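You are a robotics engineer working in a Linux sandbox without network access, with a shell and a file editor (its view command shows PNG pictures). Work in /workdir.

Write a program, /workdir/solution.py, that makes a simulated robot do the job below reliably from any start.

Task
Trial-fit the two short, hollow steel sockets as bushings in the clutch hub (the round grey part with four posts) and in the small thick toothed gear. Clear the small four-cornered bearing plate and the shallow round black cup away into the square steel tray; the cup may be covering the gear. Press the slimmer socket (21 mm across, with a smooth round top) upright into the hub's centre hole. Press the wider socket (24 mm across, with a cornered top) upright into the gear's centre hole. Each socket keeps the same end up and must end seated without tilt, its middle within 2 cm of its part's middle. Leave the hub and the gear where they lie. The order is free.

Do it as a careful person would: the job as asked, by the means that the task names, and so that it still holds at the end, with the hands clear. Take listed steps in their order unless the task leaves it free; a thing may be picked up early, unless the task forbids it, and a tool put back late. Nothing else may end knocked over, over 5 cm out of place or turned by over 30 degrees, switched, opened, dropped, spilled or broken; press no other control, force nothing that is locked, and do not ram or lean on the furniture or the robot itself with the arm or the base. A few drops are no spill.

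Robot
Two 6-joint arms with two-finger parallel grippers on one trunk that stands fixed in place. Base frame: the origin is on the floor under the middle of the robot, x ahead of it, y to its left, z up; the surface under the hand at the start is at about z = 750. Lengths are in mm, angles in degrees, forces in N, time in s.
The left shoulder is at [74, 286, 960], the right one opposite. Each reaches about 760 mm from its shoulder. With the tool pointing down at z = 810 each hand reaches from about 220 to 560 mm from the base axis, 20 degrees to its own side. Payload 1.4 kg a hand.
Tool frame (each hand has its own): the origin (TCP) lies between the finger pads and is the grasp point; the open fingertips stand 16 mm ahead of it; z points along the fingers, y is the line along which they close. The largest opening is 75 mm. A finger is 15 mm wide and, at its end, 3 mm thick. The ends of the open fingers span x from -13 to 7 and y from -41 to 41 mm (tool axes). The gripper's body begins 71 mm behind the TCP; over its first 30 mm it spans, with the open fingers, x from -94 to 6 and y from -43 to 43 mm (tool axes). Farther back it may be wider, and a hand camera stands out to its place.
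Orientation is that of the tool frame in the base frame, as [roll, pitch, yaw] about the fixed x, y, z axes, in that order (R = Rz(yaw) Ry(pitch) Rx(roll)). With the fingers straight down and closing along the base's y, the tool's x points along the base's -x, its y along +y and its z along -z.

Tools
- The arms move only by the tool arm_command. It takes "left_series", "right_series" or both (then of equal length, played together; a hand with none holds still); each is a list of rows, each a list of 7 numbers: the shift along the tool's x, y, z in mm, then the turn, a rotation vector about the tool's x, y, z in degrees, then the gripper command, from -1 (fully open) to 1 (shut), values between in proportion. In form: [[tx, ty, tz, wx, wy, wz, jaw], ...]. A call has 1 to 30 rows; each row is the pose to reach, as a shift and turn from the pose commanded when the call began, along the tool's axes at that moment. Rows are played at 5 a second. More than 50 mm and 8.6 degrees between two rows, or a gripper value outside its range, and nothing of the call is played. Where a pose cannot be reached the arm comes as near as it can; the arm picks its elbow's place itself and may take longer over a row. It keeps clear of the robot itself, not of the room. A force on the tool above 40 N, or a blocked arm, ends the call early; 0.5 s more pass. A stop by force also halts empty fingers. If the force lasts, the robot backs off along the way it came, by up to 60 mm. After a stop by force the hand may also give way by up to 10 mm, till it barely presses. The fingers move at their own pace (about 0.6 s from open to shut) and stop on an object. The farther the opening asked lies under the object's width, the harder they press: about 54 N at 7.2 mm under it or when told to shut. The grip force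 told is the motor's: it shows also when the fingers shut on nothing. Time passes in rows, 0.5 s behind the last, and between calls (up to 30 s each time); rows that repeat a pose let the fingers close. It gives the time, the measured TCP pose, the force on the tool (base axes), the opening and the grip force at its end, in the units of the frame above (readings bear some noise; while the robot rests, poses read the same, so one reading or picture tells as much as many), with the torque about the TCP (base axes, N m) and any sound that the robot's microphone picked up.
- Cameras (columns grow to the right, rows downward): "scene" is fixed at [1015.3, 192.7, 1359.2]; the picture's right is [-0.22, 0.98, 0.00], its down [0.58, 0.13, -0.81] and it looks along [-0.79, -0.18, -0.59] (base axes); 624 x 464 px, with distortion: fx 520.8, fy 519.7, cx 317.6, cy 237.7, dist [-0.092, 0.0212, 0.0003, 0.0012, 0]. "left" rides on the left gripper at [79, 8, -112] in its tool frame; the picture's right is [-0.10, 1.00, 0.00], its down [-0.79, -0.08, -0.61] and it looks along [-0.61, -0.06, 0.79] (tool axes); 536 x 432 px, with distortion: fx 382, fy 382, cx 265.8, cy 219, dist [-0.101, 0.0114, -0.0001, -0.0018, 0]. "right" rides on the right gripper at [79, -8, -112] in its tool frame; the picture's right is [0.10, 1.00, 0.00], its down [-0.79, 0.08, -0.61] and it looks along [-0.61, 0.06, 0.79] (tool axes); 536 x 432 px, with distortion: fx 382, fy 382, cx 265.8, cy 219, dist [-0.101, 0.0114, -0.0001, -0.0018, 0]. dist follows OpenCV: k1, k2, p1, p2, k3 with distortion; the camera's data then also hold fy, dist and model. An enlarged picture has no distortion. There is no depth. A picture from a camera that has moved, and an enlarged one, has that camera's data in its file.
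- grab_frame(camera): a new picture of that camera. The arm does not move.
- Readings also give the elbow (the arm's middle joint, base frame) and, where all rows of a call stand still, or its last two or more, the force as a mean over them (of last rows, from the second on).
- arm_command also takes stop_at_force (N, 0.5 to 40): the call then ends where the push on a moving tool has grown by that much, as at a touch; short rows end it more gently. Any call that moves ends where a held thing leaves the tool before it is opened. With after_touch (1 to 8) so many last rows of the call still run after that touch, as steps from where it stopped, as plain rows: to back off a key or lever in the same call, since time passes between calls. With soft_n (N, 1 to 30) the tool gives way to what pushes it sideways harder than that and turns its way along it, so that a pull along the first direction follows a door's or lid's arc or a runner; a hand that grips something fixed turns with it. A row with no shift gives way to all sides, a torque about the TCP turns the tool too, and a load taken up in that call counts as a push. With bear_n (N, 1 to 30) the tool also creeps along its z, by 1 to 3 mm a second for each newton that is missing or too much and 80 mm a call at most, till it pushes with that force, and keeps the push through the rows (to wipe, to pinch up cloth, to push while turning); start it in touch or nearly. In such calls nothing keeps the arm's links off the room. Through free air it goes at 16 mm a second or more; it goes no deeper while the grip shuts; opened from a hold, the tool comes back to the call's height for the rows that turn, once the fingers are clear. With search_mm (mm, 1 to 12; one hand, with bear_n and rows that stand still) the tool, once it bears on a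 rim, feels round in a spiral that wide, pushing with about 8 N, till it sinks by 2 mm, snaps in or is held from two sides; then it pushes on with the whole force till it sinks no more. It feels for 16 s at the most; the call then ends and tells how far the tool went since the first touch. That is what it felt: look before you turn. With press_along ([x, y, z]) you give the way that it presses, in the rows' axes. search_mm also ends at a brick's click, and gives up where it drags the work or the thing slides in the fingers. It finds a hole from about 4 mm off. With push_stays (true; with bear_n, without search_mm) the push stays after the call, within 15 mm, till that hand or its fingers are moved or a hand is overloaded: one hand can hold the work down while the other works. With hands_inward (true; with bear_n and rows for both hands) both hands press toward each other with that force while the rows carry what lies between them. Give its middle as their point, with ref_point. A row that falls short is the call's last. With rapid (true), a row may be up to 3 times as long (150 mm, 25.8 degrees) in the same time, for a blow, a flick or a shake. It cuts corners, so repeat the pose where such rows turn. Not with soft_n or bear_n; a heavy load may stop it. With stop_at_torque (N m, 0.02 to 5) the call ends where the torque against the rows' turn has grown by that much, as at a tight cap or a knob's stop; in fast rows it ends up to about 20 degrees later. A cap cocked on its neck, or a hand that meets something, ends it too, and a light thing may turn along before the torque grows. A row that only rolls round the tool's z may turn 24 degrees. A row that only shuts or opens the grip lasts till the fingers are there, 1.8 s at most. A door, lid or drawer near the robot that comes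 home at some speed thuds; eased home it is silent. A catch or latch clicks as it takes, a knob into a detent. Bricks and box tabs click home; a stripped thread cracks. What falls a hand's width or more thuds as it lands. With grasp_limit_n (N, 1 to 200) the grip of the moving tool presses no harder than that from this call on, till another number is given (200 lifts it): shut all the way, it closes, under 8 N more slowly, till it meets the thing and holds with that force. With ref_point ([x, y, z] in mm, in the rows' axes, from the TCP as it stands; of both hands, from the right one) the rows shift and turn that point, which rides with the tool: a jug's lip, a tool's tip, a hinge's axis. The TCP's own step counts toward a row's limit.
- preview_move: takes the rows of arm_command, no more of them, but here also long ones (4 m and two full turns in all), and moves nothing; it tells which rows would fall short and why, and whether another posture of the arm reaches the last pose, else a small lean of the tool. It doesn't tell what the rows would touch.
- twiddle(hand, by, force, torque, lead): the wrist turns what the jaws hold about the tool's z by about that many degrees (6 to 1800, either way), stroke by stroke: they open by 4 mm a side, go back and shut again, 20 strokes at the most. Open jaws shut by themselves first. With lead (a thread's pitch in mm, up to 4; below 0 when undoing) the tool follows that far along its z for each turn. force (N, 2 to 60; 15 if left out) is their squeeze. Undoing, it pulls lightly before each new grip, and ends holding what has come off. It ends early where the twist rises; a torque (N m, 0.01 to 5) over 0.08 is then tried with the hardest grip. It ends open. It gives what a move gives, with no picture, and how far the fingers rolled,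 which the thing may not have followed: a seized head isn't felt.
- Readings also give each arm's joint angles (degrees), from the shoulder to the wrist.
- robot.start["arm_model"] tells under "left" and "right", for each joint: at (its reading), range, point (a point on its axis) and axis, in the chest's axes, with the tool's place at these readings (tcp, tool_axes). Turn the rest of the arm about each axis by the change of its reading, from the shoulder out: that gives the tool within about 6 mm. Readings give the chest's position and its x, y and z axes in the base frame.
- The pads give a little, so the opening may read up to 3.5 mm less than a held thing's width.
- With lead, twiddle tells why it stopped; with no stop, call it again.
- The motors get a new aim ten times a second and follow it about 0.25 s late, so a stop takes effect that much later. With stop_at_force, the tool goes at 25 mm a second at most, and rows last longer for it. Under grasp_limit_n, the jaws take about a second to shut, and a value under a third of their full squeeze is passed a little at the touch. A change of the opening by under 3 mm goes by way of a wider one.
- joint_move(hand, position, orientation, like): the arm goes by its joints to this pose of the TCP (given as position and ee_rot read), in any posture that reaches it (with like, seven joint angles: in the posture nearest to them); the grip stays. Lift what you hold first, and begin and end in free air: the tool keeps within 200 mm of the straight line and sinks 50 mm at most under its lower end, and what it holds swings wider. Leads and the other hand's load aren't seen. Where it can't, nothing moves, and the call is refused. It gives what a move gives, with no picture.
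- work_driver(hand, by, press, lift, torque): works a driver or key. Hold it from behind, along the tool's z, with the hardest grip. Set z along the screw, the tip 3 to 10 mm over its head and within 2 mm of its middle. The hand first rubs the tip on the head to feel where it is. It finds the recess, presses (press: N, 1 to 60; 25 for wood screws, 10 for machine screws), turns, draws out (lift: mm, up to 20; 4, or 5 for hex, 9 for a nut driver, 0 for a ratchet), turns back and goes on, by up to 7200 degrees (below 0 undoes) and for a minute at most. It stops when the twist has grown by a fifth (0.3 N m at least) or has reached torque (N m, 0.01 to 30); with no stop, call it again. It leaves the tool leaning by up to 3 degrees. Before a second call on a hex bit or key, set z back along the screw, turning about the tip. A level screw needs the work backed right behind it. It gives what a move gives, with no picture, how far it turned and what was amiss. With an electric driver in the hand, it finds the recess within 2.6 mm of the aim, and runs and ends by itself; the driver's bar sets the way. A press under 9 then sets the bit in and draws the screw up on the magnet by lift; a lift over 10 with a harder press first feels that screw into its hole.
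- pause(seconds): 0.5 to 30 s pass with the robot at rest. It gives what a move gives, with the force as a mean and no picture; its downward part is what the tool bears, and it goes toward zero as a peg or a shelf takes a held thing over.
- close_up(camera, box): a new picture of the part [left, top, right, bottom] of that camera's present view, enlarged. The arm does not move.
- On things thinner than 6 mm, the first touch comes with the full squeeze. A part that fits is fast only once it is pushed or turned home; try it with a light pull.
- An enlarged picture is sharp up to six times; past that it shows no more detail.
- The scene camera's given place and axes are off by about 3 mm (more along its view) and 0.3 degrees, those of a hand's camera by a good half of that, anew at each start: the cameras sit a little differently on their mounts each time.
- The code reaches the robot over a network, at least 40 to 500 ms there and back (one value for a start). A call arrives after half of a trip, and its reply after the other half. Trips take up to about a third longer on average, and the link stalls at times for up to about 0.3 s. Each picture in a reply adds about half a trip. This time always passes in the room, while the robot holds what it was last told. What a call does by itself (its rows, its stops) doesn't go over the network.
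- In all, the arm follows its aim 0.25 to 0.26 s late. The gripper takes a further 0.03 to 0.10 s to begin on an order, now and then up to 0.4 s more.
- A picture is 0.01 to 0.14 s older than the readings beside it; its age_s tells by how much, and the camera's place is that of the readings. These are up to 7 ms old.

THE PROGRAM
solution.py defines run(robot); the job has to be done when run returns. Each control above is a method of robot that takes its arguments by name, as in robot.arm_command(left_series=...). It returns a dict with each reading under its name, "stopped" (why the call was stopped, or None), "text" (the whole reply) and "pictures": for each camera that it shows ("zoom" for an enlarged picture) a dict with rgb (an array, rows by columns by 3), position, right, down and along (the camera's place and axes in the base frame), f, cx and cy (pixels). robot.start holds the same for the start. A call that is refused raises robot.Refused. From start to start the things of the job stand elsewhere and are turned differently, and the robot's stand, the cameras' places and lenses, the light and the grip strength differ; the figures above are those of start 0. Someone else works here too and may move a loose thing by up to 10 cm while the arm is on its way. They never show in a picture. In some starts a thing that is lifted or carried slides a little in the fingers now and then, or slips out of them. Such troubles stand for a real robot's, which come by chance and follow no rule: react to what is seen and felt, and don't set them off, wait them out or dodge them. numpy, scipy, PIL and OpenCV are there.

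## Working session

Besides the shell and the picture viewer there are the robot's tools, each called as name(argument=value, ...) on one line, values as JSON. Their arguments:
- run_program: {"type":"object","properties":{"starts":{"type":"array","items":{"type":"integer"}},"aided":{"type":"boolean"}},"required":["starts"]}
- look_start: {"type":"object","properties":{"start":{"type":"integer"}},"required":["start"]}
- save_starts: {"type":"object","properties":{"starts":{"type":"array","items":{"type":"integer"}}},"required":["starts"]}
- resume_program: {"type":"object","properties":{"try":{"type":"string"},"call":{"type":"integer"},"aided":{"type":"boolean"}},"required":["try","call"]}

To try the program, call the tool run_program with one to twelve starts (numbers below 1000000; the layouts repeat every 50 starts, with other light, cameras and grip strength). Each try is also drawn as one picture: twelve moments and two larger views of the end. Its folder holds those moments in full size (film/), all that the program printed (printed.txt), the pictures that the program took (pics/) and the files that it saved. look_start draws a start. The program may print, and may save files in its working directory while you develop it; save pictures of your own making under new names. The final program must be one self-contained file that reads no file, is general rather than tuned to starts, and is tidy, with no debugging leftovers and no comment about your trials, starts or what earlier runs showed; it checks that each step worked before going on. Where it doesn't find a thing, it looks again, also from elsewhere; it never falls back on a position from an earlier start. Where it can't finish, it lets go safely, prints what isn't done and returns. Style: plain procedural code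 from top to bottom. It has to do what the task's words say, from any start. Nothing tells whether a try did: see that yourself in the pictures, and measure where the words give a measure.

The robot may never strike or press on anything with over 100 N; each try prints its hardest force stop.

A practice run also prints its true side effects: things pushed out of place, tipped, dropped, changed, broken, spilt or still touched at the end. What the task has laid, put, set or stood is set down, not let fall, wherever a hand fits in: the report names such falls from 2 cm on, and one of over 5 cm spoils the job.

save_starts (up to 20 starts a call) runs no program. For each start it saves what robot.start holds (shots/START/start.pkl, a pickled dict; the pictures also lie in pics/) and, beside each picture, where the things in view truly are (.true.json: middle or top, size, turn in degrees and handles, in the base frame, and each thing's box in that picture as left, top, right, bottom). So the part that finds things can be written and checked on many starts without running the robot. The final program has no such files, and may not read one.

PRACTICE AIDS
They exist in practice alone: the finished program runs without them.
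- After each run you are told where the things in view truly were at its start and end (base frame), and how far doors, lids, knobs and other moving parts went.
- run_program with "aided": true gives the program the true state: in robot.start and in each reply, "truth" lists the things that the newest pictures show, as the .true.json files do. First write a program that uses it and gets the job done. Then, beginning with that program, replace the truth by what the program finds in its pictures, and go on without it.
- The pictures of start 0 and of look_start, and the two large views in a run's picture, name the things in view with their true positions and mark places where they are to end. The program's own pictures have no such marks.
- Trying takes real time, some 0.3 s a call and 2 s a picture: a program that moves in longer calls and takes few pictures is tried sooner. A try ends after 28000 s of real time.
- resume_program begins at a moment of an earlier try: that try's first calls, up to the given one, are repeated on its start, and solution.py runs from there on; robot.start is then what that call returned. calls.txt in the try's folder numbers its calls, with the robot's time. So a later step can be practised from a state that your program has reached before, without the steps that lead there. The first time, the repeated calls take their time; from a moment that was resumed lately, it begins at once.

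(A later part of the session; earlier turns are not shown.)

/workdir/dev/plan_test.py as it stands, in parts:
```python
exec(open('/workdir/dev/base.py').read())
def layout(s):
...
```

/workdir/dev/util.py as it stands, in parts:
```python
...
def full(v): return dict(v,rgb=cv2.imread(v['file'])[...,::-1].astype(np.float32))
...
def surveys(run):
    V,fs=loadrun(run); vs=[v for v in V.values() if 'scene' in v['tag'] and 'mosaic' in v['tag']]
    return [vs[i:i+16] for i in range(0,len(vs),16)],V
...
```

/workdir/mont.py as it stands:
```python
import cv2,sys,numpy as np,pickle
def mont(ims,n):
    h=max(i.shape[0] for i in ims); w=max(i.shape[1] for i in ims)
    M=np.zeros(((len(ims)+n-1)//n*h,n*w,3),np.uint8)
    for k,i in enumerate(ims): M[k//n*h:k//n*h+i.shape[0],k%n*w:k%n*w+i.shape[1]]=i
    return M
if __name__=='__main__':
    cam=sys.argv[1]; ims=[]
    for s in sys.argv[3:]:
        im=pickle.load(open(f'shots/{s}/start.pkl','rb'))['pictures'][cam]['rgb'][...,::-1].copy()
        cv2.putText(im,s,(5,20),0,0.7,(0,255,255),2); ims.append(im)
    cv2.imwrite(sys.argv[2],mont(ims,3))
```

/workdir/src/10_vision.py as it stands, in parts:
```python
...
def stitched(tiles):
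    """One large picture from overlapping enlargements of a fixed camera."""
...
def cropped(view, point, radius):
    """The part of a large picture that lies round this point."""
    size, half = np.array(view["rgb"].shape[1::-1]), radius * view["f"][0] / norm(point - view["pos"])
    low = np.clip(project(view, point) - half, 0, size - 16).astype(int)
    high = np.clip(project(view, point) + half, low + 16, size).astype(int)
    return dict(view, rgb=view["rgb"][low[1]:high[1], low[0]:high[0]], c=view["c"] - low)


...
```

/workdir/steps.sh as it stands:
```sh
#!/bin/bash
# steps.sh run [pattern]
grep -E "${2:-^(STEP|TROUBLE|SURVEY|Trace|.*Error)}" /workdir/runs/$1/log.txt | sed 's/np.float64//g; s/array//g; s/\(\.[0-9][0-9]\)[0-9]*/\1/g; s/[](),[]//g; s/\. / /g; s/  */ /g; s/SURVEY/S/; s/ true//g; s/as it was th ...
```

```bash
cd /workdir && cat src/20_arm.py src/70_run.py
```

```text
# ---------------------------------------------------------------- the arms' geometry

DOWN = np.diag([-1.0, 1.0, -1.0])
WRIST = np.array([-44.0, 0.0, -166.4])
SHOULDER_OUT, UPPER_ARM, FOREARM, WRIST_LINK = 20.0, 264.0, 252.3, 73.7
JOINT_LOW = np.array([-120.0, -30, 18, -65, -75, -110])
JOINT_HIGH = np.array([120.0, 110, 150, 98, 75, 110])
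JOINT_SLACK = np.array([0.14, 0.6, 0.22, 0.17, 0.17, 0.2])
JOINT_STIFFNESS = np.array([24.4, 24.4, 24.4, 3.05, 3.05, 3.05])
MOST_STRAIN, MOST_BEND = 7.3, 18.0
LEAST_ELBOW, EASY_ELBOW, SLUGGISH_ELBOW = 19.5, 28.0, 38.0
NO_FORCE = np.zeros(3)
FULL_GAP = 75.0
TIP = 16.0


def attitude(heading, lean):
    """Tool axes with the fingers closing level, leaning outward along the heading."""
    return turn([0, 0, heading]) @ turn([0, -lean, 0]) @ DOWN


def wrist_of(hand, pose):
    """Where the forearm ends, from the arm's base, and the hand's pitch, yaw and roll for a tool pose."""
    place = placed(pose, WRIST) - BASE[hand]
    swing = turn([0, 0, bearing(place)])
    angles = Rotation.from_matrix(swing.T @ pose["rot"] @ DOWN).as_euler("YXZ", degrees=True)
    return np.r_[place + WRIST_LINK * swing @ turn([0, angles[0], 0]) @ UP, angles]


def tool_at(hand, wrist):
    link = turn([0, 0, bearing(wrist)]) @ turn([0, wrist[3], 0])
    rot = link @ turn([wrist[4], 0, 0]) @ turn([0, 0, wrist[5]]) @ DOWN
    return {"pos": BASE[hand] + wrist[:3] - WRIST_LINK * link @ UP - rot @ WRIST, "rot": rot}


def joints_at(wrist, least_elbow=0.0):
    """Swing, shoulder, elbow (0 when stretched), wrist pitch, wrist yaw and roll."""
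    out, up = norm(wrist[:2]) - SHOULDER_OUT, wrist[2]
    cosine = (out ** 2 + up ** 2 - UPPER_ARM ** 2 - FOREARM ** 2) / (2 * UPPER_ARM * FOREARM)
    elbow = max(np.arccos(np.clip(cosine, -1, 1)), np.radians(least_elbow))
    shoulder = np.arctan2(out, up) - np.arctan2(FOREARM * np.sin(elbow), UPPER_ARM + FOREARM * np.cos(elbow))
    shoulder, elbow = np.degrees([shoulder, elbow])
    return np.r_[bearing(wrist), shoulder, elbow, 180 + wrist[3] - shoulder - elbow, wrist[4:]]


def joints_of(hand, pose):
    return joints_at(wrist_of(hand, pose))


def pose_of(hand, joints):
    upper_arm, forearm = UPPER_ARM * turn([0, joints[1], 0]) @ UP, FOREARM * turn([0, joints[1:3].sum(), 0]) @ UP
    place = turn([0, 0, joints[0]]) @ (upper_arm + forearm + [SHOULDER_OUT, 0, 0])
    return tool_at(hand, np.r_[place, joints[1:4].sum() - 180, joints[4:]])


def folded(swing):
    return np.array([swing, 9.0, 74.0, 94.0, 0.0, 0.0])


def finger_sections(gap, side):
    """Corners of cross-sections of one finger in the tool frame, from its tip to its root."""
    return np.array([[[x, side * (gap / 2 + y), z] for x in (back, 7) for y in (0, thick)]
                     for z, back, thick in ((TIP, -8, 3), (-14, -32, 8), (-45, -56, 19), (-68, -92, 26))], float)


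def finger_edges(gap):
    edges = []
    for side in (-1, 1):
        for start, end, count in (([4.2, 0, 14.5], [-4.8, 0, 14.5], 20), ([-9.8, 0, 11.5], [-30.8, 0.1, -15.5], 25),
                                  ([6.2, 3.15, 12.5], [6.2, 7, -11.5], 25), ([6.2, 0.8, 14.8], [6.2, 2.2, 14.8], 10)):
            edges.append(line(*(np.add([start, end], [0, gap / 2, 0]) * [1, side, 1]), count))
    return np.vstack(edges)


def gripper_points(gap):
    """Points on the fingers, and points on the gripper's body, camera and wrist, in the tool frame."""
    fingers = []
    for side in (-1, 1):
        sections = finger_sections(gap, side)
        edges = np.vstack([np.linspace(a, b, 6) for a, b in zip(sections, sections[1:])])
        fingers.append(np.linspace(edges[:, :2], edges[:, 2:], 4).reshape(-1, 3))
    half = max(44, gap / 2 + 26)
    body = [[x, y, z] for x in np.linspace(-94, 7, 6) for y in np.linspace(-half, half, 7) for z in (-71, -100)]
    camera = [[86 + x, y, -121 + z] for x, z in ((-17, 0), (17, 0), (0, 17), (9, 9)) for y in (-20, 0, 20)]
    rod = [[x, y, -116] for x in (10, 30, 50) for y in (-12, 12)]
    wrist = [ring(38, z, middle=WRIST[:2])[::15, :3] for z in (-130, -165, -200)]
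    return np.vstack(fingers), np.vstack([body, camera, rod, *wrist])


# ---------------------------------------------------------------- knowing where a hand is

def read_pose(job, hand):
    reading = job["reading"]
    return {"pos": np.array(reading[hand + "_position"], float),
            "rot": Rotation.from_euler("xyz", reading[hand + "_ee_rot"], degrees=True).as_matrix()}


def gap_of(job, hand):
    return job["reading"][hand + "_finger_gap"]


def corrected(job, hand, pose):
    """The true pose that goes with a pose as the motors read it."""
    return tool_at(hand, wrist_of(hand, pose) + job[hand]["error"])


def true_pose(job, hand):
    return corrected(job, hand, read_pose(job, hand))


def joints_for(job, hand, pose):
    """The joint readings at which the tool truly has this pose, or falls short of it rather than lock the elbow."""
    return joints_at(wrist_of(hand, pose) - job[hand]["error"], LEAST_ELBOW)


def enlarged(job, view, box):
    """A new picture of this part of the view, with the camera where the view has it."""
    reply = job["robot"].close_up(camera=view["camera"], box=[int(round(v)) for v in box])
    return compose(view, relative(view["as_read"], view_of(reply["pictures"]["zoom"])))


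def close_up(job, view, point, radius):
    size = np.array(view["rgb"].shape[1::-1], float)
    half = np.clip(radius * view["f"][0] / norm(point - view["pos"]) / size[1], 1 / 12, 1 / 2) * size
    middle = np.clip(project(view, point), half, size - half)
    return enlarged(job, view, np.r_[middle - half, middle + half])


def grab(job, camera):
    view = view_of(job["robot"].grab_frame(camera=camera)["pictures"][camera])
    return dict(view, camera=camera, as_read={"pos": view["pos"], "rot": view["rot"]})


def covered(view, solids):
    """The view with these convex solids added to its mask."""
    hidden = view["hidden"].copy() if "hidden" in view else np.zeros(view["rgb"].shape[:2], np.uint8)
    for solid in solids:
        if len(solid):
            cv2.fillConvexPoly(hidden, cv2.convexHull(project(view, solid).astype(np.int32)), 255)
    return dict(view, hidden=hidden)


def masked(job, hand, view, with_load=True):
    """The view with a mask over the gripper and what it holds."""
    solids = [np.array([[x, y, z] for x in (-94, 7) for y in (-70, 70) for z in (-62, -90)], float)]
    for side in (-1, 1):
        sections = finger_sections(gap_of(job, hand) - 1, side)
        solids += [np.vstack(pair) for pair in zip(sections, sections[1:])]
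    if with_load and "held" in job[hand]:
        solids.append(placed(job[hand]["held"], hull(job[hand]["held"]["kind"])))
    return covered(view, [placed(true_pose(job, hand), solid) for solid in solids])


def screened(job, view, place):
    """The view with a mask over the known things that stand between the camera and this place."""
    wall, solids = np.array([[86, y, z] for y in np.linspace(-85, 85, 18) for z in (0, 41)]), []
    for name, part in job["parts"].items():
        if name == "tray":
            solids += [placed(part, wall @ turn([0, 0, side])) for side in range(0, 360, 90)]
        elif 20 < norm((part["pos"] - place)[:2]) < 130:
            solids.append(placed(part, hull(name)))
    back = unit((view["pos"] - place) * [1, 1, 0])
    return covered(view, [solid[((solid - place) @ back > 0) & (norm(solid - place) < 110)] for solid in solids])


def share_shown(view, part):
    return edge_profiles(view, part, np.zeros(1))[-1]


def measure_mount(job, hand):
    """Find from the fingertips in its picture how the hand's camera sits on the gripper."""
    tool = read_pose(job, hand)
    zoom = close_up(job, grab(job, hand), tool["pos"], 42)
    fingers = dict(tool, kind="fingers", edges=finger_edges(gap_of(job, hand)))
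    slide = [3, 3, 3, 0, 0, 0]
    fingers = max((fitted([zoom], shifted(fingers, zoom["rot"] @ [a, b, 0]), slide)
                   for a in (-2.5, 0, 2.5) for b in (-2.5, 0, 2.5)), key=lambda f: f["score"])
    fingers = fitted([zoom], fitted([zoom], fingers, slide), slide)
    if fingers["score"] > job[hand].get("mount", {"score": -1})["score"]:
        job[hand]["mount"] = relative(zoom, dict(tool, score=fingers["score"],
                                                 pos=(fingers if fingers["score"] > 0.6 else tool)["pos"]))


def look(job, hand):
    """A picture from the hand's camera; where the bench's grain is recognised, it corrects the hand's pose."""
    arm = job[hand]
    camera_on_tool = relative(arm["mount"], dict(grab(job, hand), pos=np.zeros(3), rot=np.eye(3)))
    guess = compose(true_pose(job, hand), camera_on_tool)
    view = located(guess, job["chart"])
    if view:
        arm["error"] = wrist_of(hand, compose(view, arm["mount"])) - wrist_of(hand, read_pose(job, hand))
    return masked(job, hand, dict(view or guess, sure=bool(view)))


# ---------------------------------------------------------------- moving

def play(job, hand, rows, touching=False):
    """Send rows of six numbers with the hand's present grip. Tells whether they ran to their end.

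    A stop is an error, unless the move was meant to touch and the fingers have kept their hold."""
    jaw, gap = float(np.clip(1 - 2 * job[hand]["gap"] / FULL_GAP, -1, 1)), gap_of(job, hand)
    job["reading"] = job["robot"].arm_command(**{hand + "_series": [[float(v) for v in row] + [jaw] for row in rows]})
    stopped = job["reading"]["stopped"]
    if stopped:
        job[hand].update(lead=np.zeros(6), strain=np.zeros(6), force=NO_FORCE)
        if not touching or abs(gap_of(job, hand) - gap) > 3:
            raise RuntimeError(f"the {hand} arm was stopped: {stopped}")
    return not stopped


def set_gap(job, hand, gap):
    job[hand]["gap"] = gap
    play(job, hand, np.zeros((3, 6)))


def strain(job, hand, joints, force):
    """How far each joint's command has to lie beyond the joint for the held part's foot to give this force.

    The soft arm counts as blocked when its command runs too far ahead, which caps the force."""
    if not force.any():
        return np.zeros(6)
    point = job[hand]["held"]["pos"] if "held" in job[hand] else TIP * UP
    true = joints_of(hand, corrected(job, hand, pose_of(hand, joints)))
    places = np.array([placed(pose_of(hand, true + change), point) for change in np.vstack([np.eye(6), -np.eye(6)])])
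    beyond = (places[:6] - places[6:]) / 2 @ force / JOINT_STIFFNESS
    return beyond / max(1, abs(beyond).max() / MOST_STRAIN, abs(beyond[1:4].sum()) / MOST_BEND)


def follow(job, hand, path, push=None, ramp=1):
    """Go through joint positions. Each joint's command leads by what its friction holds back.

    In a move that is meant to touch, the force grows to push within the first ramp rows.
    A nearly stretched arm is given longer to come to rest."""
    arm, path = job[hand], path + path[-1:] * int(max(SLUGGISH_ELBOW - path[-1][2], 0) / 2)
    shares = (np.arange(1, len(path) + 1) / ramp).clip(0, 1)
    forces = arm["force"] + np.outer(shares, (NO_FORCE if push is None else push) - arm["force"])
    for done in range(0, len(path), 30):
        begin = last = joints_of(hand, read_pose(job, hand))
        lead = arm["lead"]
        start = pose_of(hand, last + lead + arm["strain"])
        rows = []
        for joints, force in zip(path[done:done + 30], forces[done:]):
            lead = np.clip(lead + 5 * (joints - last), -JOINT_SLACK, JOINT_SLACK)
            beyond = strain(job, hand, joints, force)
            step = relative(start, pose_of(hand, joints + lead + beyond))
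            rows.append(np.r_[step["pos"], turn_vector(step["rot"])])
            last = joints
        if not play(job, hand, rows, push is not None):
            return
        end = joints_of(hand, read_pose(job, hand))
        arm.update(lead=last + lead - end, strain=beyond, force=force)
        if push is None:
            dragged = (end - begin) * np.sign(lead) > 0.2
            arm["lead"] = JOINT_SLACK * np.where(dragged, 0.9 * np.sign(lead), (arm["lead"] / JOINT_SLACK).clip(-1, 1))


def straight(job, hand, goal, step=8.0, push=None, then=()):
    """Move the tool along a straight line to a true pose, easing in, and then through further poses."""
    start = true_pose(job, hand)
    change = np.r_[goal["pos"] - start["pos"], turn_vector(goal["rot"] @ start["rot"].T)]
    loading = strain(job, hand, joints_for(job, hand, goal), NO_FORCE if push is None else push) - job[hand]["strain"]
    count = int(max(norm(change[:3]) / step, norm(change[3:]) / 4) + norm(loading) / 2)
    speeds = np.r_[np.ones(count + 1), 0.62, 0.45, 0.3, 0.12]
    poses = [nudged(start, change * share) for share in speeds.cumsum() / speeds.sum()]
    follow(job, hand, [joints_for(job, hand, pose) for pose in [*poses, *then]], push, len(poses))


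def joint_path(hand, stations):
    """Joint positions through the stations, spaced to suit one row each."""
    path = []
    for a, b in zip(stations, stations[1:]):
        poses = [pose_of(hand, joints) for joints in np.linspace(a, b, 9)]
        steps = [relative(p, q) for p, q in zip(poses, poses[1:])]
        count = int(8 * max(max(norm(s["pos"]) / 24, norm(turn_vector(s["rot"])) / 5) for s in steps)) + 2
        path += list(np.linspace(a, b, count)[1:])
    return path


def arrived(job, hand, goal, within):
    miss = relative(goal, true_pose(job, hand))
    return norm((goal["rot"] @ miss["pos"]) * [1, 1, 0.7]) < within and norm(turn_vector(miss["rot"])) < 1.5 * within


def within_reach(job, hand, pose):
    return corrected(job, hand, pose_of(hand, joints_for(job, hand, pose)))


def settle(job, hand, goal, within):
    """Bring the tool to a true pose, checking by its camera, unless it lands on something. Gives the last view."""
    for _ in range(5):
        for _ in range(3):
            straight(job, hand, goal)
            blocked = job["reading"][hand + "_ft_force"][2] > 13
            if blocked or arrived(job, hand, within_reach(job, hand, goal), within):
                break
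        view = look(job, hand)
        if blocked or arrived(job, hand, within_reach(job, hand, goal), within):
            break
    return view


def swing_to(job, hand, swing):
    """Fold the arm, high above everything, and swing it round."""
    joints = joints_of(hand, read_pose(job, hand))
    if abs(joints - folded(swing)).max() > 4:
        follow(job, hand, joint_path(hand, [joints, folded(joints[0]), folded(swing)]))


def reach_out(job, hand, pose):
    joints = joints_for(job, hand, pose)
    follow(job, hand, joint_path(hand, [joints_of(hand, read_pose(job, hand)), joints]) + [joints] * 3)


def park(job, hand):
    """Lift the empty hand straight up, then swing it out of the way."""
    for _ in range(5):
        pose = true_pose(job, hand)
        if pose["pos"][2] < TABLE + 75:
            straight(job, hand, shifted(pose, (TABLE + 90 - pose["pos"][2]) * UP))
    job[hand]["gap"] = FULL_GAP
    swing_to(job, hand, 75 * np.sign(BASE[hand][1]))


# ---------------------------------------------------------------- the job

ORDER = ("cup", "plate", "wide", "slim")
MOST_TRIES = 10
LEAST_DEPTH = {"wide": 12.7, "slim": 13.3}


def is_done(job, name):
    return depth_of(job, name) > LEAST_DEPTH[name] if name in SOCKETS else in_tray(job, name)


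def put_back(job, hand):
    """Set down what the hand holds where it came from. A socket that sticks in its hole stays there."""
    name = job[hand]["held"]["kind"]
    at_hole = name in SOCKETS and norm(foot_of(job, hand) - mouth_of(job, name) + 8 * UP) < 14
    if at_hole and not lift_off(job, hand, name):
        return leave_socket(job, hand, name)
    straight(job, hand, true_pose(job, hand), push=NO_FORCE)
    carry(job, hand, job[hand]["origin"])
    set_down(job, hand, job[hand]["origin"])


def let_go(job, hand):
    """Put back what the hand still holds, and take the hand out of the way."""
    for _ in range(3):
        try:
            if "held" in job[hand] and gap_of(job, hand) > 5:
                put_back(job, hand)
            job[hand].pop("held", None)
            park(job, hand)
            return
        except (RuntimeError, job["robot"].Refused) as trouble:
            log('TROUBLE in let_go', trouble)
            print("While letting go:", trouble)


def survey(job):
    """Find all parts anew: with the scene camera, and what that does not show, with the hands' cameras."""
    expected = job["parts"]
    job.update(parts={}, options=[], scene=grab(job, "scene"))
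    large = mosaic(job, job["scene"], 4)
    add_parts(job, job["scene"], large, expected)
    job["chart"] = chart_of(large, job["parts"])
    for hand, swing in (("left", -25), ("right", 25), ("left", 10), ("right", -15), ("left", -50), ("right", 50)):
        if missing(job, expected):
            with contextlib.suppress(RuntimeError, job["robot"].Refused):
                swing_to(job, hand, swing)
                view = look(job, hand)
                add_parts(job, view, mosaic(job, view, 3), expected)
            let_go(job, hand)


def run(robot):
    job = {"robot": robot, "reading": robot.start, "parts": {}, "notes": []}
    for hand in HANDS:
        job[hand] = {"error": np.zeros(6), "lead": np.zeros(6), "strain": np.zeros(6), "force": NO_FORCE,
                     "gap": FULL_GAP, "failed": []}
        measure_mount(job, hand)
        let_go(job, hand)
    tries = dict.fromkeys(ORDER, 0)
    while True:
        survey(job)
        undone = [name for name in ORDER if not is_done(job, name)]
        ready = [name for name in undone
                 if tries[name] < MOST_TRIES and {name, HOST.get(name, "tray")} <= set(job["parts"])]
        if undone and not ready and job["notes"]:
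            job["notes"].clear()
            continue
        if not ready:
            break
        name = ready[0]
        tries[name] += 1
        job["last resort"] = tries[name] > MOST_TRIES / 2
        log('STEP', name)
        step = clear_away if name not in SOCKETS else stand_up if tilt_of(job["parts"][name]) else press_in
        try:
            step(job, name)
        except (RuntimeError, robot.Refused) as trouble:
            log('TROUBLE', trouble)
            print("Starting over:", trouble)
        for hand in HANDS:
            let_go(job, hand)
    print("Not done: " + ", ".join(undone) if undone else "All done.")
```

```bash
cd /workdir && cat src/50_handle.py src/60_press.py; cat dev/exp15.py; cat dev/hook.py
```

```text
# ---------------------------------------------------------------- picking up, carrying and setting down

def hover(job, name, planner):
    """Bring the best hand over a part from high above, and plan anew once it has seen where it truly is.

    Gives the plan, or None if no hand reaches. Its grip counts as failed until the part is held."""
    hands = list(HANDS)
    while plan := planner(job, name, hands):
        hand = plan["hand"]
        swing_to(job, hand, joints_for(job, hand, plan["pose"])[0])
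        look(job, hand)
        reach_out(job, hand, shifted(plan["pose"], 105 * UP))
        sure = look(job, hand)["sure"]
        if plan := planner(job, name, [hand]):
            job[hand]["failed"].append(plan.get("grip", plan["pose"]))
            reach_out(job, hand, shifted(plan["pose"], 70 * UP))
            if not (look(job, hand)["sure"] or sure):
                raise RuntimeError(f"the {hand} hand cannot tell where it is")
            break
        hands.remove(hand)
        park(job, hand)
    return plan


def approach(job, name, planner, again=True):
    """Bring a hand's open fingers just above a part. Gives the plan, or None if no hand reaches.

    Where the part turns out to rest quite otherwise, the hand comes a second time."""
    part, plan = job["parts"][name], hover(job, name, planner)
    if not plan:
        job["notes"].append((part["pos"], None))
        return None
    hand = plan["hand"]
    job[hand]["gap"] = opening(job, name)
    view = settle(job, hand, shifted(plan["pose"], 30 * UP), 2.5)
    if not in_plain_view(job, view, name):
        view = settle(job, hand, shifted(plan["pose"], 70 * UP), 2.5)
    change = relative(body_of(part), body_of(sighted(job, hand, view, name, anew=True)))
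    if again and (norm(change["pos"]) > 12 or change["rot"][2, 2] < 0.99):
        park(job, hand)
        return approach(job, name, planner, again=False)
    return plan


def shut_on(job, hand, name):
    gap, part = job[hand]["gap"], job["parts"][name]
    set_gap(job, hand, 0)
    if not -4 < gap_of(job, hand) - GRIP_WIDTH[part["kind"]] < 4 + 3 * is_lying(part):
        set_gap(job, hand, gap)
        raise RuntimeError(f"the fingers have missed the {name}")
    look(job, hand)


def lower_round(job, name, hand, heading, lean):
    """Lower the open fingers round a part, following it if they are seen to brush it along."""
    part = job["parts"][name]
    if tilt_of(part):
        settle(job, hand, shifted(grip_on(job, name, heading, lean), 20 * UP), 2.5)
    for _ in range(3):
        pose = grip_on(job, name, heading, lean)
        view = settle(job, hand, pose, 1.5)
        if not arrived(job, hand, pose, 2.3):
            raise RuntimeError(f"the fingers did not get round the {name}")
        if tilt_of(part) or job["last resort"] or not in_plain_view(job, view, name):
            break
        if norm(sighted(job, hand, view, name)["pos"] - part["pos"]) > 5:
            raise RuntimeError(f"the {name} has moved")
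        if arrived(job, hand, grip_on(job, name, heading, lean), 2):
            break


def pick_up(job, name, plan):
    """Close the fingers on a part. Gives the heading of the grip."""
    hand, heading = plan["hand"], squared_up(job["parts"][name], plan["heading"])
    tilt = tilt_along(job["parts"][name], heading)
    lower_round(job, name, hand, heading, plan["lean"])
    shut_on(job, hand, name)
    part, tool = job["parts"].pop(name), true_pose(job, hand)
    held = relative(tool, compose(part, body_of(resting(name, np.zeros(3), heading - yaw_of(part), tilt))))
    job[hand].update(origin=tool, held={"kind": name, "pos": held["pos"] * [1, 0, 1], "rot": held["rot"]})
    job[hand]["failed"].pop()
    return heading


def holding_pose(job, hand, foot, heading, tilt=0.0):
    """The tool's pose at which the held part stands at foot, upright or tilted so that its far edge is low."""
    held = job[hand]["held"]
    rot = turn([0, 0, heading]) @ turn([0, tilt, 0]) @ held["rot"].T
    return {"pos": foot - rot @ held["pos"], "rot": rot}


def carry(job, hand, goal):
    """Take the held part to above the goal, no higher than the things on the way call for. Gives the last view."""
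    load = placed(job[hand]["held"], hull(job[hand]["held"]["kind"]) * [1.2, 1.2, 1])
    start, goal = (shifted(pose, (TABLE - placed(pose, load)[:, 2].min()) * UP)
                   for pose in (true_pose(job, hand), goal))
    change = np.r_[goal["pos"] - start["pos"], turn_vector(goal["rot"] @ start["rot"].T)]
    points = np.vstack([*gripper_points(gap_of(job, hand)), load])
    swept = np.vstack([placed(nudged(start, change * share), points) for share in np.linspace(0, 1, 30)])
    height = next((h for h in range(19, 250, 3) if clearance(job, swept + h * UP) > 8), 250)
    settle(job, hand, shifted(start, height * UP), 3)
    legs = int(norm(change[:3]) / 110) + 1
    for leg in range(1, legs + 1):
        straight(job, hand, shifted(nudged(start, change * leg / legs), height * UP), 12)
        view = look(job, hand)
    return view


def release(job, hand, widening):
    """Stop pushing, open the fingers and note where the part has been left."""
    straight(job, hand, true_pose(job, hand), push=NO_FORCE)
    part = compose(true_pose(job, hand), job[hand].pop("held"))
    job["parts"][part["kind"]] = part
    set_gap(job, hand, gap_of(job, hand) + widening)


def set_down(job, hand, pose):
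    settle(job, hand, shifted(pose, 7 * UP), 2)
    straight(job, hand, shifted(pose, -UP), 2, push=-3 * UP)
    release(job, hand, 11)


def check_tray(job, view):
    """Make sure that pieces of the tray's rim, lengthwise and crosswise, show where they should beside the arm."""
    tray = job["parts"]["tray"]
    near = best_fit(view, [shifted(tray, [x, y, 0]) for x in range(-6, 7, 3) for y in range(-6, 7, 3)])
    sights = [(view, near), (close_up(job, job["scene"], tray["pos"], 230), tray)]
    seen = np.array([score(fitted([picture], dict(rim, edges=piece), [1, 1, 0, 0, 0, 0])) > 0.9
                     for picture, rim in sights for piece in np.split(EDGES["tray"], 20)])
    log('  check_tray', seen.sum(), seen.reshape(-1, 2, 5).sum((0, 2)))
    if seen.sum() < 10 or not seen.reshape(-1, 2, 5).any((0, 2)).all():
        raise RuntimeError("the tray is not where it was")


def push_plate_nearer(job):
    """Slide a plate that lies too far out for a grip, bearing lightly on it."""
    plan, foot = hover(job, "plate", best_push), job["parts"]["plate"]["pos"]
    if not plan:
        raise RuntimeError("the plate is out of easy reach")
    hand, way = plan["hand"], unit(plan["shift"])
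    job[hand]["gap"] = 0
    plate = sighted(job, hand, settle(job, hand, shifted(plan["pose"], 25 * UP), 5), "plate")
    pose = shifted(plan["pose"], plate["pos"] - foot)
    settle(job, hand, shifted(pose, 10 * UP), 4)
    if norm((true_pose(job, hand)["pos"] - pose["pos"])[:2]) > 5:
        raise RuntimeError("the fingers fall short of the plate")
    for travel in np.linspace(0, RUN_UP + norm(plan["shift"]), 4):
        straight(job, hand, shifted(pose, travel * way), 3, push=-4 * UP + 2 * way * (travel > 0))
        look(job, hand)
    straight(job, hand, shifted(true_pose(job, hand), 5 * UP), push=NO_FORCE)
    job["parts"]["plate"] = shifted(plate, plan["shift"])


def clear_away(job, name):
    plan = approach(job, name, best_plan)
    if not plan and name == "plate":
        return push_plate_nearer(job)
    if not plan:
        raise RuntimeError(f"no hand reaches both the {name} and the tray")
    hand, lean = plan["hand"], plan["lean"]
    pick_up(job, name, plan)
    _, spot, heading = best_delivery(job, hand, name, lean, gap_of(job, hand))
    if spot is None:
        raise RuntimeError("the tray is out of reach")
    pose = holding_pose(job, hand, spot, heading)
    check_tray(job, carry(job, hand, pose))
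    set_down(job, hand, pose)


def stand_up(job, name):
    """Stand a fallen socket on its foot. Where one grip will not do, leave it lying handy for the next."""
    plan = approach(job, name, best_righting)
    if not plan:
        raise RuntimeError(f"no hand gets round the fallen {name} socket")
    hand, part = plan["hand"], job["parts"][name]
    _, spot, heading = turning_spot(job, hand, name)
    if spot is None:
        raise RuntimeError(f"there is no room for standing the {name} socket up")
    tilt = parting_tilt(tilt_along(part, pick_up(job, name, plan)), plan["lean"])
    lowest = (hull(name) @ turn([0, tilt, 0]).T)[:, 2].min()
    pose = holding_pose(job, hand, spot - lowest * UP, heading, tilt)
    carry(job, hand, pose)
    set_down(job, hand, pose)
    job["notes"].clear()


# ---------------------------------------------------------------- pressing a socket in

ENTRY_FORCE = {"wide": 15.0, "slim": 19.0}
SEAT_FORCE = {"wide": 19.0, "slim": 24.0}
TWIST_STEP = 5.0
SPLINE_FROM_POST, SPLINE_PITCH = 12.6, 15.0


def foot_of(job, hand):
    return placed(true_pose(job, hand), job[hand]["held"]["pos"])


def in_step(job, name, heading):
    """The nearest heading at which the held socket can mesh with the hub's splines."""
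    if name == "slim":
        return heading + wrap(yaw_of(job["parts"]["hub"]) + SPLINE_FROM_POST - heading, SPLINE_PITCH)
    return heading


def rock(job, hand, heading, tilt, force, swings):
    """Bear on the socket where it is, twisting it to and fro. Gives its foot's place from the hole's mouth."""
    name, foot, frame = job[hand]["held"]["kind"], foot_of(job, hand), turn([0, 0, heading])
    aside = ((foot - mouth_of(job, name)) @ frame)[1]
    poses = [holding_pose(job, hand, foot, heading + twist, tilt) for twist in [0] + [3, 4, 0, -3, -4, 0] * swings]
    straight(job, hand, poses[0], push=force * frame @ [0.1, np.clip(-0.05 * aside, -0.1, 0.1), -1], then=poses[1:])
    view = look(job, hand)
    host = fitted([view], fitted([view], job["parts"][HOST[name]]))
    job["parts"][HOST[name]] = host if score(host) > 0.65 else sighted(job, hand, view, HOST[name])
    off = (foot_of(job, hand) - mouth_of(job, name)) @ frame
    log('  ROCK hd %.0f t%.0f' % (heading, tilt), off, 'ph %.0f' % (heading - in_step(job, name, heading)), 'Fz', job['reading'][hand + '_ft_force'][2], rel(name))
    return off


def is_cocked(off):
    """Whether the hand has run on beyond the hole, as when the socket hangs on its rim and swings in the fingers."""
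    return off[0] > 2.8 and off[2] > -8 or norm(off[:2]) > 6


def land(job, hand, name, heading):
    """Set the tilted socket down just short of its hole, so that its low edge dips into it."""
    mouth = mouth_of(job, name)
    pose = holding_pose(job, hand, mouth + turn([0, 0, heading]) @ [-2.5, 0, 0], heading, HOOK_TILT)
    settle(job, hand, shifted(pose, 5 * UP), 1.3)
    for below in (2, 4, 6):
        straight(job, hand, shifted(pose, -below * UP), 2, push=NO_FORCE)
        if foot_of(job, hand)[2] < mouth[2] + 0.5:
            break
    log('  LAND', below, (foot_of(job, hand) - mouth) @ turn([0, 0, heading]))


def twist_in(job, hand, name, headings):
    """Press the low edge against the hole's wall and turn on through the headings till the socket sinks.

    Gives the heading at which it did, or None."""
    rim, yaw = -1.0, yaw_of(job["parts"][HOST[name]])
    for heading in headings:
        off = rock(job, hand, heading, HOOK_TILT, ENTRY_FORCE[name], 1)
        rim = max(rim, off[2])
        turned = abs(wrap(yaw_of(job["parts"][HOST[name]]) - yaw, 90))
        if not is_cocked(off) and (off[2] < rim - 0.9 or turned > 3):
            heading = in_step(job, name, heading)
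            off = rock(job, hand, heading, HOOK_TILT / 3, ENTRY_FORCE[name], int(off[2] > rim - 5))
        if is_cocked(off):
            break
        if off[2] < rim - 3.2 or turned > 9:
            return heading
    return None


def grip_higher(job, hand, name, heading):
    """Shift the fingers to the top of a socket that has entered its hole."""
    release(job, hand, 8)
    socket = standing(name, sight_in_hole(job, hand, look(job, hand), name)["pos"], heading)
    lean = np.degrees(np.arccos(-true_pose(job, hand)["rot"][2, 2])) + HOOK_TILT / 3
    settle(job, hand, grip_pose(name, socket["pos"], heading, lean, PRESS_LEVEL), 1.5)
    shut_on(job, hand, name)
    job[hand]["held"] = relative(true_pose(job, hand), socket)
    del job["parts"][name]
    log('  REGRIP', job[hand]['held']['pos'], gap_of(job, hand), rel(name))


def push_home(job, hand, name, heading):
    """Stand the socket upright and press it down till it sinks no more. Gives its depth."""
    depth = 0.0
    for count in range(12):
        off = rock(job, hand, heading, 0, SEAT_FORCE[name], 2)
        progress, depth = -off[2] - depth, -off[2]
        if is_cocked(off):
            return 0.0
        if progress < (0.8 if depth > SEAT_DEPTH else 0.25) and (depth > SEAT_DEPTH - 2 or count > 3):
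            break
    return depth


def lift_off(job, hand, name):
    """Raise the hand a little from the socket's part. If the part comes along, set it down again and give False."""
    straight(job, hand, true_pose(job, hand), push=NO_FORCE)
    look(job, hand)
    down, host = true_pose(job, hand), job["parts"][HOST[name]]
    view = settle(job, hand, shifted(down, 11 * UP), 3)
    guesses = [host, compose(true_pose(job, hand), relative(down, host))]
    for _ in range(3):
        guesses = [fitted([view], guess, [5, 5, 5, 2, 2, 5]) for guess in guesses]
    stayed = max(guesses, key=score)["pos"][2] < TABLE + 2.5
    log('  LIFT', stayed, [(g['pos'] - host['pos'], round(score(g), 2)) for g in guesses])
    if not stayed:
        straight(job, hand, down, 2, push=-2 * UP)
    return stayed


def leave_socket(job, hand, name):
    """Let go of a socket in its hole without taking its part along, and see how deep it stands."""
    release(job, hand, 6)
    for twist in (10, -20, 10):
        if lift_off(job, hand, name):
            break
        set_gap(job, hand, gap_of(job, hand))
        straight(job, hand, nudged(true_pose(job, hand), np.array([0, 0, 0, 0, 0, twist])), push=-6 * UP)
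    settle(job, hand, shifted(true_pose(job, hand), 12 * UP), 3)
    set_gap(job, hand, OPENING[name])
    sight_in_hole(job, hand, look(job, hand), name)


def press_in(job, name):
    plan = approach(job, name, best_plan)
    if not plan:
        raise RuntimeError(f"no hand reaches both the {name} socket and the {HOST[name]}")
    hand, lean = plan["hand"], plan["lean"]
    entered = depth_of(job, name) > 2
    heading = pick_up(job, name, plan)
    if entered and (push_home(job, hand, name, heading) > 8 or not lift_off(job, hand, name)):
        return leave_socket(job, hand, name)
    _, spot, middle = best_delivery(job, hand, name, lean, gap_of(job, hand))
    if spot is None:
        raise RuntimeError(f"the {HOST[name]} is out of reach")
    view = carry(job, hand, holding_pose(job, hand, spot, middle))
    for way in (1, -1, 1, -1):
        sight_load(job, hand, view)
        sighted(job, hand, view, HOST[name])
        headings = middle + wrap(in_step(job, name, middle) - middle, TWIST_STEP) + way * TWIST_STEP * np.r_[-4, -4:5]
        land(job, hand, name, headings[0])
        heading = twist_in(job, hand, name, headings)
        if heading is not None:
            grip_higher(job, hand, name, heading)
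        if heading is not None and push_home(job, hand, name, heading) > 8 or not lift_off(job, hand, name):
            return leave_socket(job, hand, name)
        view = look(job, hand)
    raise RuntimeError(f"the {name} socket did not go in")
# practice only: drop cup and plate at the tray's wall
MOST_TRIES=6
ORDER=('cup','plate'); DROP={'cup':2,'plate':2}
_carry=carry
def carry(job,hand,goal):
    name=job[hand]['held']['kind']
    if sys._getframe(1).f_code.co_name=='clear_away' and DROP[name]:
        rng=np.random.default_rng(int(abs(goal['pos'].sum())*1000)); DROP[name]-=1
        tray=job['parts']['tray']; start=true_pose(job,hand); d=85+rng.uniform(2,24)
        change=np.r_[goal['pos']-start['pos'],turn_vector(goal['rot']@start['rot'].T)]
        for s in np.linspace(0,1,200):
            p=nudged(start,change*s)
            if abs((placed(p,job[hand]['held']['pos'])-tray['pos'])@tray['rot'][:,:2]).max()<d: break
        _carry(job,hand,p)
        if foot_of(job,hand)[2]<TABLE+45: straight(job,hand,shifted(true_pose(job,hand),(TABLE+49-foot_of(job,hand)[2])*UP))
        job[hand].pop('held'); set_gap(job,hand,75)
        raise RuntimeError('test drop %d'%(d-85))
    return _carry(job,hand,goal)
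_survey=survey
def survey(job):
    _survey(job); P=job['parts']
    for n in CLEARED:
        if n in TR and DROP[n]<2 and not (in_tray(job,n) and TR[n]['centre'][2]<763): log('SURVEY',n,np.array(TR[n]['centre'],int),TR[n]['tilt'],'seen',(middle_of(P[n]).round(),P[n]['kind'][0],round(np.degrees(np.arccos(min(1,P[n]['rot'][2,2]))))) if n in P else None)
_print=print
def print(*a,**k):
    if a[0]!='Starting over:': _print(*a,**k)

# ======== development hooks
import pickle,time,sys
np.set_printoptions(precision=1,suppress=True,linewidth=200)
LOG=open('log.txt','w')
def log(*a): print(*a,file=LOG,flush=True)
NAMES={'clutch lifter plate':'plate','steel soaking tray':'tray','socket21':'slim','socket24':'wide','clutch hub':'hub','oil spinner cup':'cup','primary drive gear':'gear','low round stool':'stool'}
TR={}; CF=open('calls.pkl','wb')
def rel(n):
    if n not in TR or HOST[n] not in TR: return ''
    return 'true %s H%d yaw %d tilt %d'%(np.subtract(TR[n]['centre'],TR[HOST[n]]['centre']).astype(int),TR[HOST[n]]['yaw'],wrap(TR[n]['yaw']-TR[HOST[n]]['yaw'],45),TR[n]['tilt'])
def note_truth(r):
    for t in r.get('truth') or []:
        n=t['name']
        if n=='socket': n+=str(int(t['size'][0]))
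        if n in NAMES:
            n=NAMES[n]; k=lambda t:(t['centre'],t['yaw'],t['tilt'])
            if n not in TR or k(TR[n])!=k(t): log('      TRUE',n,*k(t),t['foot_top_z'])
            TR[n]=t
class Spy:
    def __init__(s,robot): s.r=robot; s.start=robot.start; s.Refused=robot.Refused; s.n=0; s.pic=0; note_truth(s.start)
    def __getattr__(s,name):
        def f(**kw):
            r=getattr(s.r,name)(**kw); s.n+=1
            if r.get('pictures'): s.pic+=1
            if name=='arm_command':
                h='left' if 'left_series' in kw else 'right'; o={k:v for k,v in kw.items() if 'series' not in k}
                ex={k:v for k,v in r.items() if not k.startswith(('left_','right_','chest')) and 'joints allow' not in k and k not in('text','truth','pictures','clock') and v is not None}
                log('    #%d t%.0f'%(s.n,r['clock']),h[0],len(kw[h+'_series']),r[h+'_position'],'F',r[h+'_ft_force'],'gap',r[h+'_finger_gap'],r[h+'_gripper_force'],o or '','EXTRA' if ex else '',ex or '')
            if name=='arm_command': pickle.dump((s.n,kw,{k:v for k,v in r.items() if k not in('text','truth','pictures')}),CF); CF.flush()
            note_truth(r); r.pop('truth',None)
            return r
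        return f
VF=open('views.pkl','wb')
def keep(job,v,tag):
    pickle.dump(dict({k:v[k] for k in('pos','rot','f','c','dist')},pic=job['robot'].pic,tag=tag,truth=dict(TR),sure=v.get('sure'),
        gaps={h:gap_of(job,h) for h in HANDS},held={h:job[h].get('held') for h in HANDS if h in job},
        tools={h:true_pose(job,h) for h in HANDS if h in job},parts={k:dict(p) for k,p in job['parts'].items() if p}),VF); VF.flush()
_look=look
def look(job,hand,*a):
    v=_look(job,hand,*a); p=true_pose(job,hand); keep(job,v,'look '+hand)
    log('    look pic',job['robot'].pic,hand[0],v.get('agreeing'),'tool',p['pos'],Rotation.from_matrix(p['rot']@DOWN).as_euler('ZYX',degrees=True),'shift',job[hand]['error'][:3],job[hand]['error'][3:])
    return v
_enlarged=enlarged
def enlarged(job,view,box):
    f=sys._getframe(1); names=[]
    while f and len(names)<4: names.append(f.f_code.co_name); f=f.f_back
    v=_enlarged(job,view,box); keep(job,v,'zoom '+view['camera']+' '+' '.join(names))
    if 'mosaic' not in names: log('    zoom pic',job['robot'].pic,view['camera'])
    return v
_run=run
def run(robot):
    t=time.time(); robot=Spy(robot)
    try: _run(robot)
    except Exception as e:
        import traceback; log(traceback.format_exc()); print("CRASH",repr(e))
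    finally: print('real %.0f s, cpu %.0f, calls %d, pics %d'%(time.time()-t,time.process_time(),robot.n,robot.pic))
```

```bash
cd /workdir && for s in 13 19 24 16 26; do echo "== $s"; ./steps.sh 046_start$s; done; cat dev/base.py dev/util.py dev/ed.py
```

```text
== 13

* cup;TROUBLE test drop 4;S cup 476 177 778 68 seen 473 178 776 'c' 68;
* cup;TROUBLE no hand reaches both the cup and the tray;S cup 476 177 778 68 seen 473 178 775 'c' 68;
* cup;TROUBLE no hand reaches both the cup and the tray;S cup 476 177 778 68 seen 473 178 776 'c' 68;
* cup;TROUBLE no hand reaches both the cup and the tray;S cup 476 177 778 68 seen 473 178 776 'c' 68;
* cup;TROUBLE test drop 4;S cup 482 182 777 68 seen 479 182 776 'c' 68;
* cup;TROUBLE no hand reaches both the cup and the tray;S cup 482 182 777 68 seen 479 182 776 'c' 68;
* plate;TROUBLE test drop 19;S cup 482 183 778 70 seen None;S plate 500 146 757 176 seen 498 147 756 'u' 0;
* plate;TROUBLE test drop 6;S cup 505 174 757 0 seen 503 175 757 'c' 0;S plate 463 133 756 180 seen 461 134 756 'u' 0;
* plate;S cup 505 174 757 0 seen 503 175 757 'c' 0;S plate 432 117 756 180 seen 430 118 756 'u' 0;
* plate;S cup 505 174 757 0 seen 503 175 757 'c' 0;
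== 19

* cup;TROUBLE test drop 14;S cup 412 244 778 69 seen 409 242 776 'c' 71;
* cup;TROUBLE test drop 19;S cup 407 243 778 68 seen 404 241 776 'c' 70;
* cup;
* plate;TROUBLE test drop 9;S plate 504 262 776 61 seen None;
== 24

* cup;TROUBLE test drop 19;S cup 359 117 778 68 seen 363 111 776 'c' 68;
* cup;TROUBLE no hand reaches both the cup and the tray;S cup 359 117 778 68 seen 363 112 776 'c' 68;
* cup;TROUBLE no hand reaches both the cup and the tray;S cup 359 117 778 68 seen 363 111 776 'c' 68;
* cup;TROUBLE no hand reaches both the cup and the tray;S cup 359 117 778 68 seen 363 111 776 'c' 68;
* cup;TROUBLE no hand reaches both the cup and the tray;S cup 359 117 778 68 seen 403 -151 774 'c' 9;
* cup;TROUBLE the cup is not there;S cup 359 117 778 68 seen 363 111 776 'c' 68;
* plate;TROUBLE test drop 23;S cup 359 117 778 68 seen 403 -152 774 'c' 9;S plate 456 118 756 180 seen 457 112 756 'u' 0;
* plate;TROUBLE test drop 5;S cup 359 117 778 68 seen 404 -151 774 'c' 9;S plate 438 140 756 180 seen 440 135 756 'u' 0;
* plate;S cup 359 117 778 68 seen 403 -152 774 'c' 9;S cup 359 117 778 68 seen 404 -152 774 'c' 9;
== 16

* cup;TROUBLE test drop 2;S cup 401 166 778 68 seen None;
* plate;TROUBLE test drop 4;S cup 400 166 777 68 seen 396 165 777 'c' 68;S plate 486 173 756 180 seen 481 170 756 'u' 0;
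* cup;TROUBLE no hand reaches both the cup and the tray;S cup 400 166 777 68 seen 395 164 778 'c' 68;S plate 486 173 756 180 seen 481 170 756 'u' 0;
* cup;TROUBLE test drop 16;S cup 397 167 777 68 seen 391 165 778 'c' 67;S plate 486 173 756 180 seen 481 170 756 'u' 0;
* cup;TROUBLE the left arm was stopped: stopped in row 10 left hand: the held thing left the tool; the commanded pos;S cup 396 167 777 66 seen 391 166 777 'c' 65;S plate 486 173 756 180 seen 481 170 756 'u' 0;
* cup;S plate 486 173 756 180 seen 481 170 756 'u' 0;
* plate;TROUBLE test drop 7;S plate 525 173 756 0 seen 520 170 756 'p' 0;
* plate;
== 26

* cup;TROUBLE test drop 12;S cup 369 114 777 65 seen 372 112 776 'c' 66;
* cup;TROUBLE test drop 16;S cup 370 116 778 69 seen 374 114 776 'c' 71;
* cup;
* plate;TROUBLE test drop 12;S plate 458 89 762 157 seen 462 89 762 'u' 0;
* plate;TROUBLE the plate is not there;S plate 458 89 762 157 seen 462 89 762 'u' 0;
* plate;TROUBLE test drop 4;S plate 417 95 759 7 seen 421 94 756 'p' 0;
* plate;TROUBLE the left arm was stopped: stopped in row 1 left hand: the held thing left the tool; the commanded pose;S plate 345 155 770 19 seen 348 153 760 'p' 0;
import os,sys
os.chdir('/workdir'); sys.path.insert(0,'/workdir')
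import glob as _g
for _f in sorted(_g.glob('src/*.py'))+['dev/util.py']: exec(compile(open(_f).read(),_f,'exec'))
import pickle,json,time,sys,glob,os
from mont import mont
np.set_printoptions(precision=2,suppress=True,linewidth=200)
NAMES={'clutch lifter plate':'plate','steel soaking tray':'tray','socket21':'slim','socket24':'wide','clutch hub':'hub','oil spinner cup':'cup','primary drive gear':'gear','low round stool':'stool'}
def truth(tr):
    T={}
    for t in tr:
        n=t['name']
        if n=='socket': n+=str(int(t['size'][0]))
        if n in NAMES: T[NAMES[n]]=t
    return T
def loadpic(f):
    f=f.replace('.png',''); p=json.load(open(f+'.json')); p['rgb']=cv2.imread(f+'.png')[...,::-1]; return view_of(p)
def draw(view,part,size=400,text='',pts=True):
    P,_=outline(view,part); px=project(view,P); c=(px.max(0)+px.min(0))/2; h=(px.max(0)-px.min(0)).max()*0.7+5
    s=size/2/h; M=np.array([[s,0,size/2-c[0]*s],[0,s,size/2-c[1]*s]])
    im=cv2.warpAffine(view['rgb'],M,(size,size),flags=cv2.INTER_CUBIC)
    im=np.ascontiguousarray((255*(im.clip(0,255)/255)**0.7).astype(np.uint8)[...,::-1])
    if pts:
        for p in (px-c)*s+size/2: cv2.circle(im,tuple(np.round(p*8).astype(int)),6,(0,255,0),-1,cv2.LINE_AA,3)
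    cv2.putText(im,text,(3,14),0,0.45,(0,255,255),1)
    return im
def loadrun(run):
    run=f'/workdir/runs/{run}'; fs=[f for f in sorted(glob.glob(run+'/pics/*.png'),key=lambda f:int(os.path.basename(f).split('_')[0])) if not os.path.basename(f).startswith('000')]
    f=open(run+'/views.pkl','rb'); V={}
    while 1:
        try: v=pickle.load(f)
        except EOFError: break
        v['file']=fs[v['pic']-1]; V[v['pic']]=v
    return V,fs
def full(v): return dict(v,rgb=cv2.imread(v['file'])[...,::-1].astype(np.float32))
def loadcalls(run):
    f=open(f'/workdir/runs/{run}'+'/calls.pkl','rb'); C=[]
    while 1:
        try: C.append(pickle.load(f))
        except EOFError: return C
def calibrate(kind,fn,p0,scenes,free=[3,3,0,0,0,5],rounds=3,step=0.1):
    """scenes: list of (views, part). coordinate search on mean edge strength."""
    p=np.array(p0,float)
    def val(p):
        t=0
        for views,part in scenes:
            for v in views:
                _,_,_,ac,pw,_=edge_profiles(v,dict(part,edges=fn(p)),np.zeros(1)); t+=(ac/(pw+0.05**2)).mean()
        return t/sum(len(v) for v,_ in scenes)
    for r in range(rounds):
        scenes[:]=[(v,fitted(v,dict(q,edges=fn(p)),free)) for v,q in scenes]
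        for i in range(len(p)):
            c=[p+np.eye(len(p))[i]*d*step for d in range(-8,9)]; p=max(c,key=val)
        print(p,round(val(p),3),np.array([q['score'] for _,q in scenes]))
    return p
def log(*a): pass
def fakejob(v):
    job={'parts':v['parts'],'reading':{}}
    for h in v['tools']:
        job[h]={'error':np.zeros(6)}
        if v['held'][h]: job[h]['held']=v['held'][h]
        job['reading'].update({h+'_position':v['tools'][h]['pos'],h+'_ee_rot':Rotation.from_matrix(v['tools'][h]['rot']).as_euler('xyz',degrees=True),h+'_finger_gap':v['gaps'][h]})
    return job
def crop(v,p,r,size=230):
    im=cv2.imread(v['file']); c=project(v,np.array(p,float)); s=size/2/(r*v['f'][0]/norm(np.array(p)-v['pos']))
    return (255*(cv2.warpAffine(im,np.array([[s,0,size/2-c[0]*s],[0,s,size/2-c[1]*s]]),(size,size),flags=cv2.INTER_CUBIC)/255)**0.7).astype(np.uint8)
def surveys(run):
    V,fs=loadrun(run); vs=[v for v in V.values() if 'scene' in v['tag'] and 'mosaic' in v['tag']]
    return [vs[i:i+16] for i in range(0,len(vs),16)],V
def true_in_scene(v,name):
    P=v['parts']; TR=v['truth']; N=[n for n in('hub','tray','gear','cup','plate') if n in P and n in TR]
    M=cv2.estimateAffinePartial2D(np.array([TR[n]['centre'][:2] for n in N]),np.array([P[n]['pos'][:2] for n in N]),method=cv2.RANSAC,ransacReprojThreshold=4)[0]
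    return np.r_[M@np.r_[TR[name]['centre'][:2],1],TR[name]['centre'][2]]
def latest_runs(pat='02[1-9]'):
    R={}
    for r in sorted(glob.glob(f'/workdir/runs/{pat}_*')): R[int(r.split('start')[1])]=os.path.basename(r)
    return [R[k] for k in sorted(R)]
def sub(f,a,b):
    f='/workdir/'+f; s=open(f).read(); assert s.count(a)==1,(f,a,s.count(a)); open(f,'w').write(s.replace(a,b))
def between(f,a,b,new):
    f='/workdir/'+f; s=open(f).read(); i=s.index(a); j=s.index(b,i) if b else len(s); open(f,'w').write(s[:i]+new+s[j:])
```

```bash
cd /workdir && nproc && cat dev/slips.py | head -30; python dev/slips.py 2>&1 | tail -50
```

```text
2
import glob,re,sys
for f in sorted(glob.glob('/workdir/runs/0[2-9]*/log.txt')):
    L=open(f).read().split('\n'); step=''; seq=[]
    if any('test drop' in l for l in L): continue
    for i,l in enumerate(L):
        if l.startswith('STEP'): step=l.split()[1]; seq.append(step[0])
        if l.startswith('TROUBLE'): seq.append('!' if 'held thing left' in l else '~' if 'askew' in l else '?')
    s=''.join(seq)
    if '!' in s or '~' in s:
        try: p=open(f.replace('log.txt','printed.txt')).read()
        except: p=''
        print(f.split('/')[3],s,'OK' if 'All done' in p else 'FAIL',end=' ;  ')
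028_start18 cp!pw?ws FAIL ;  028_start20 cp!pws! FAIL ;  029_start16 c!cws OK ;  030_start34 cp!pwwws OK ;  030_start36 cp!pws OK ;  039_start139 cpp!pw?ws OK ;  039_start50 cp?p!pws OK ;  039_start55 c!cpw?w?w?w?w?w?w?s FAIL ;  039_start56 cpws~s OK ;  040_start62 c!cp?pw~ws OK ;  041_start64 c!cpws OK ;  044_start79 c!cp!pwss OK ;  045_start104 cp!pw?ws OK ;  
```

```bash
cd /workdir && cat > dev/lean1.py <<'E'
exec(open('/workdir/dev/base.py').read())
ims=[]
for run,name,ks in (('046_start19','plate',[-1]),('046_start16','cup',[1,2]),('046_start24','cup',[1,-1]),('046_start13','cup',[1,7]),('046_start26','plate',[-1])):
    S,V=surveys(run)
    for k in ks:
        large=stitched([full(v) for v in S[k]]); t=S[k][-1]['truth'][name]; p=np.array(t['centre'],float)
        c=cropped(large,p,70); im=cv2.resize(c['rgb'],(250,250)); im=np.ascontiguousarray((255*(im.clip(0,255)/255)**0.7).astype(np.uint8)[...,::-1]); cv2.putText(im,f'{run[-2:]} {k} t{t["tilt"]}',(3,14),0,0.45,(0,255,255),1); ims.append(im)
cv2.imwrite('v/a.png',np.vstack([np.hstack(ims[:4]),np.hstack(ims[4:])]))
E
python dev/lean1.py
```

```text
(no output)
```

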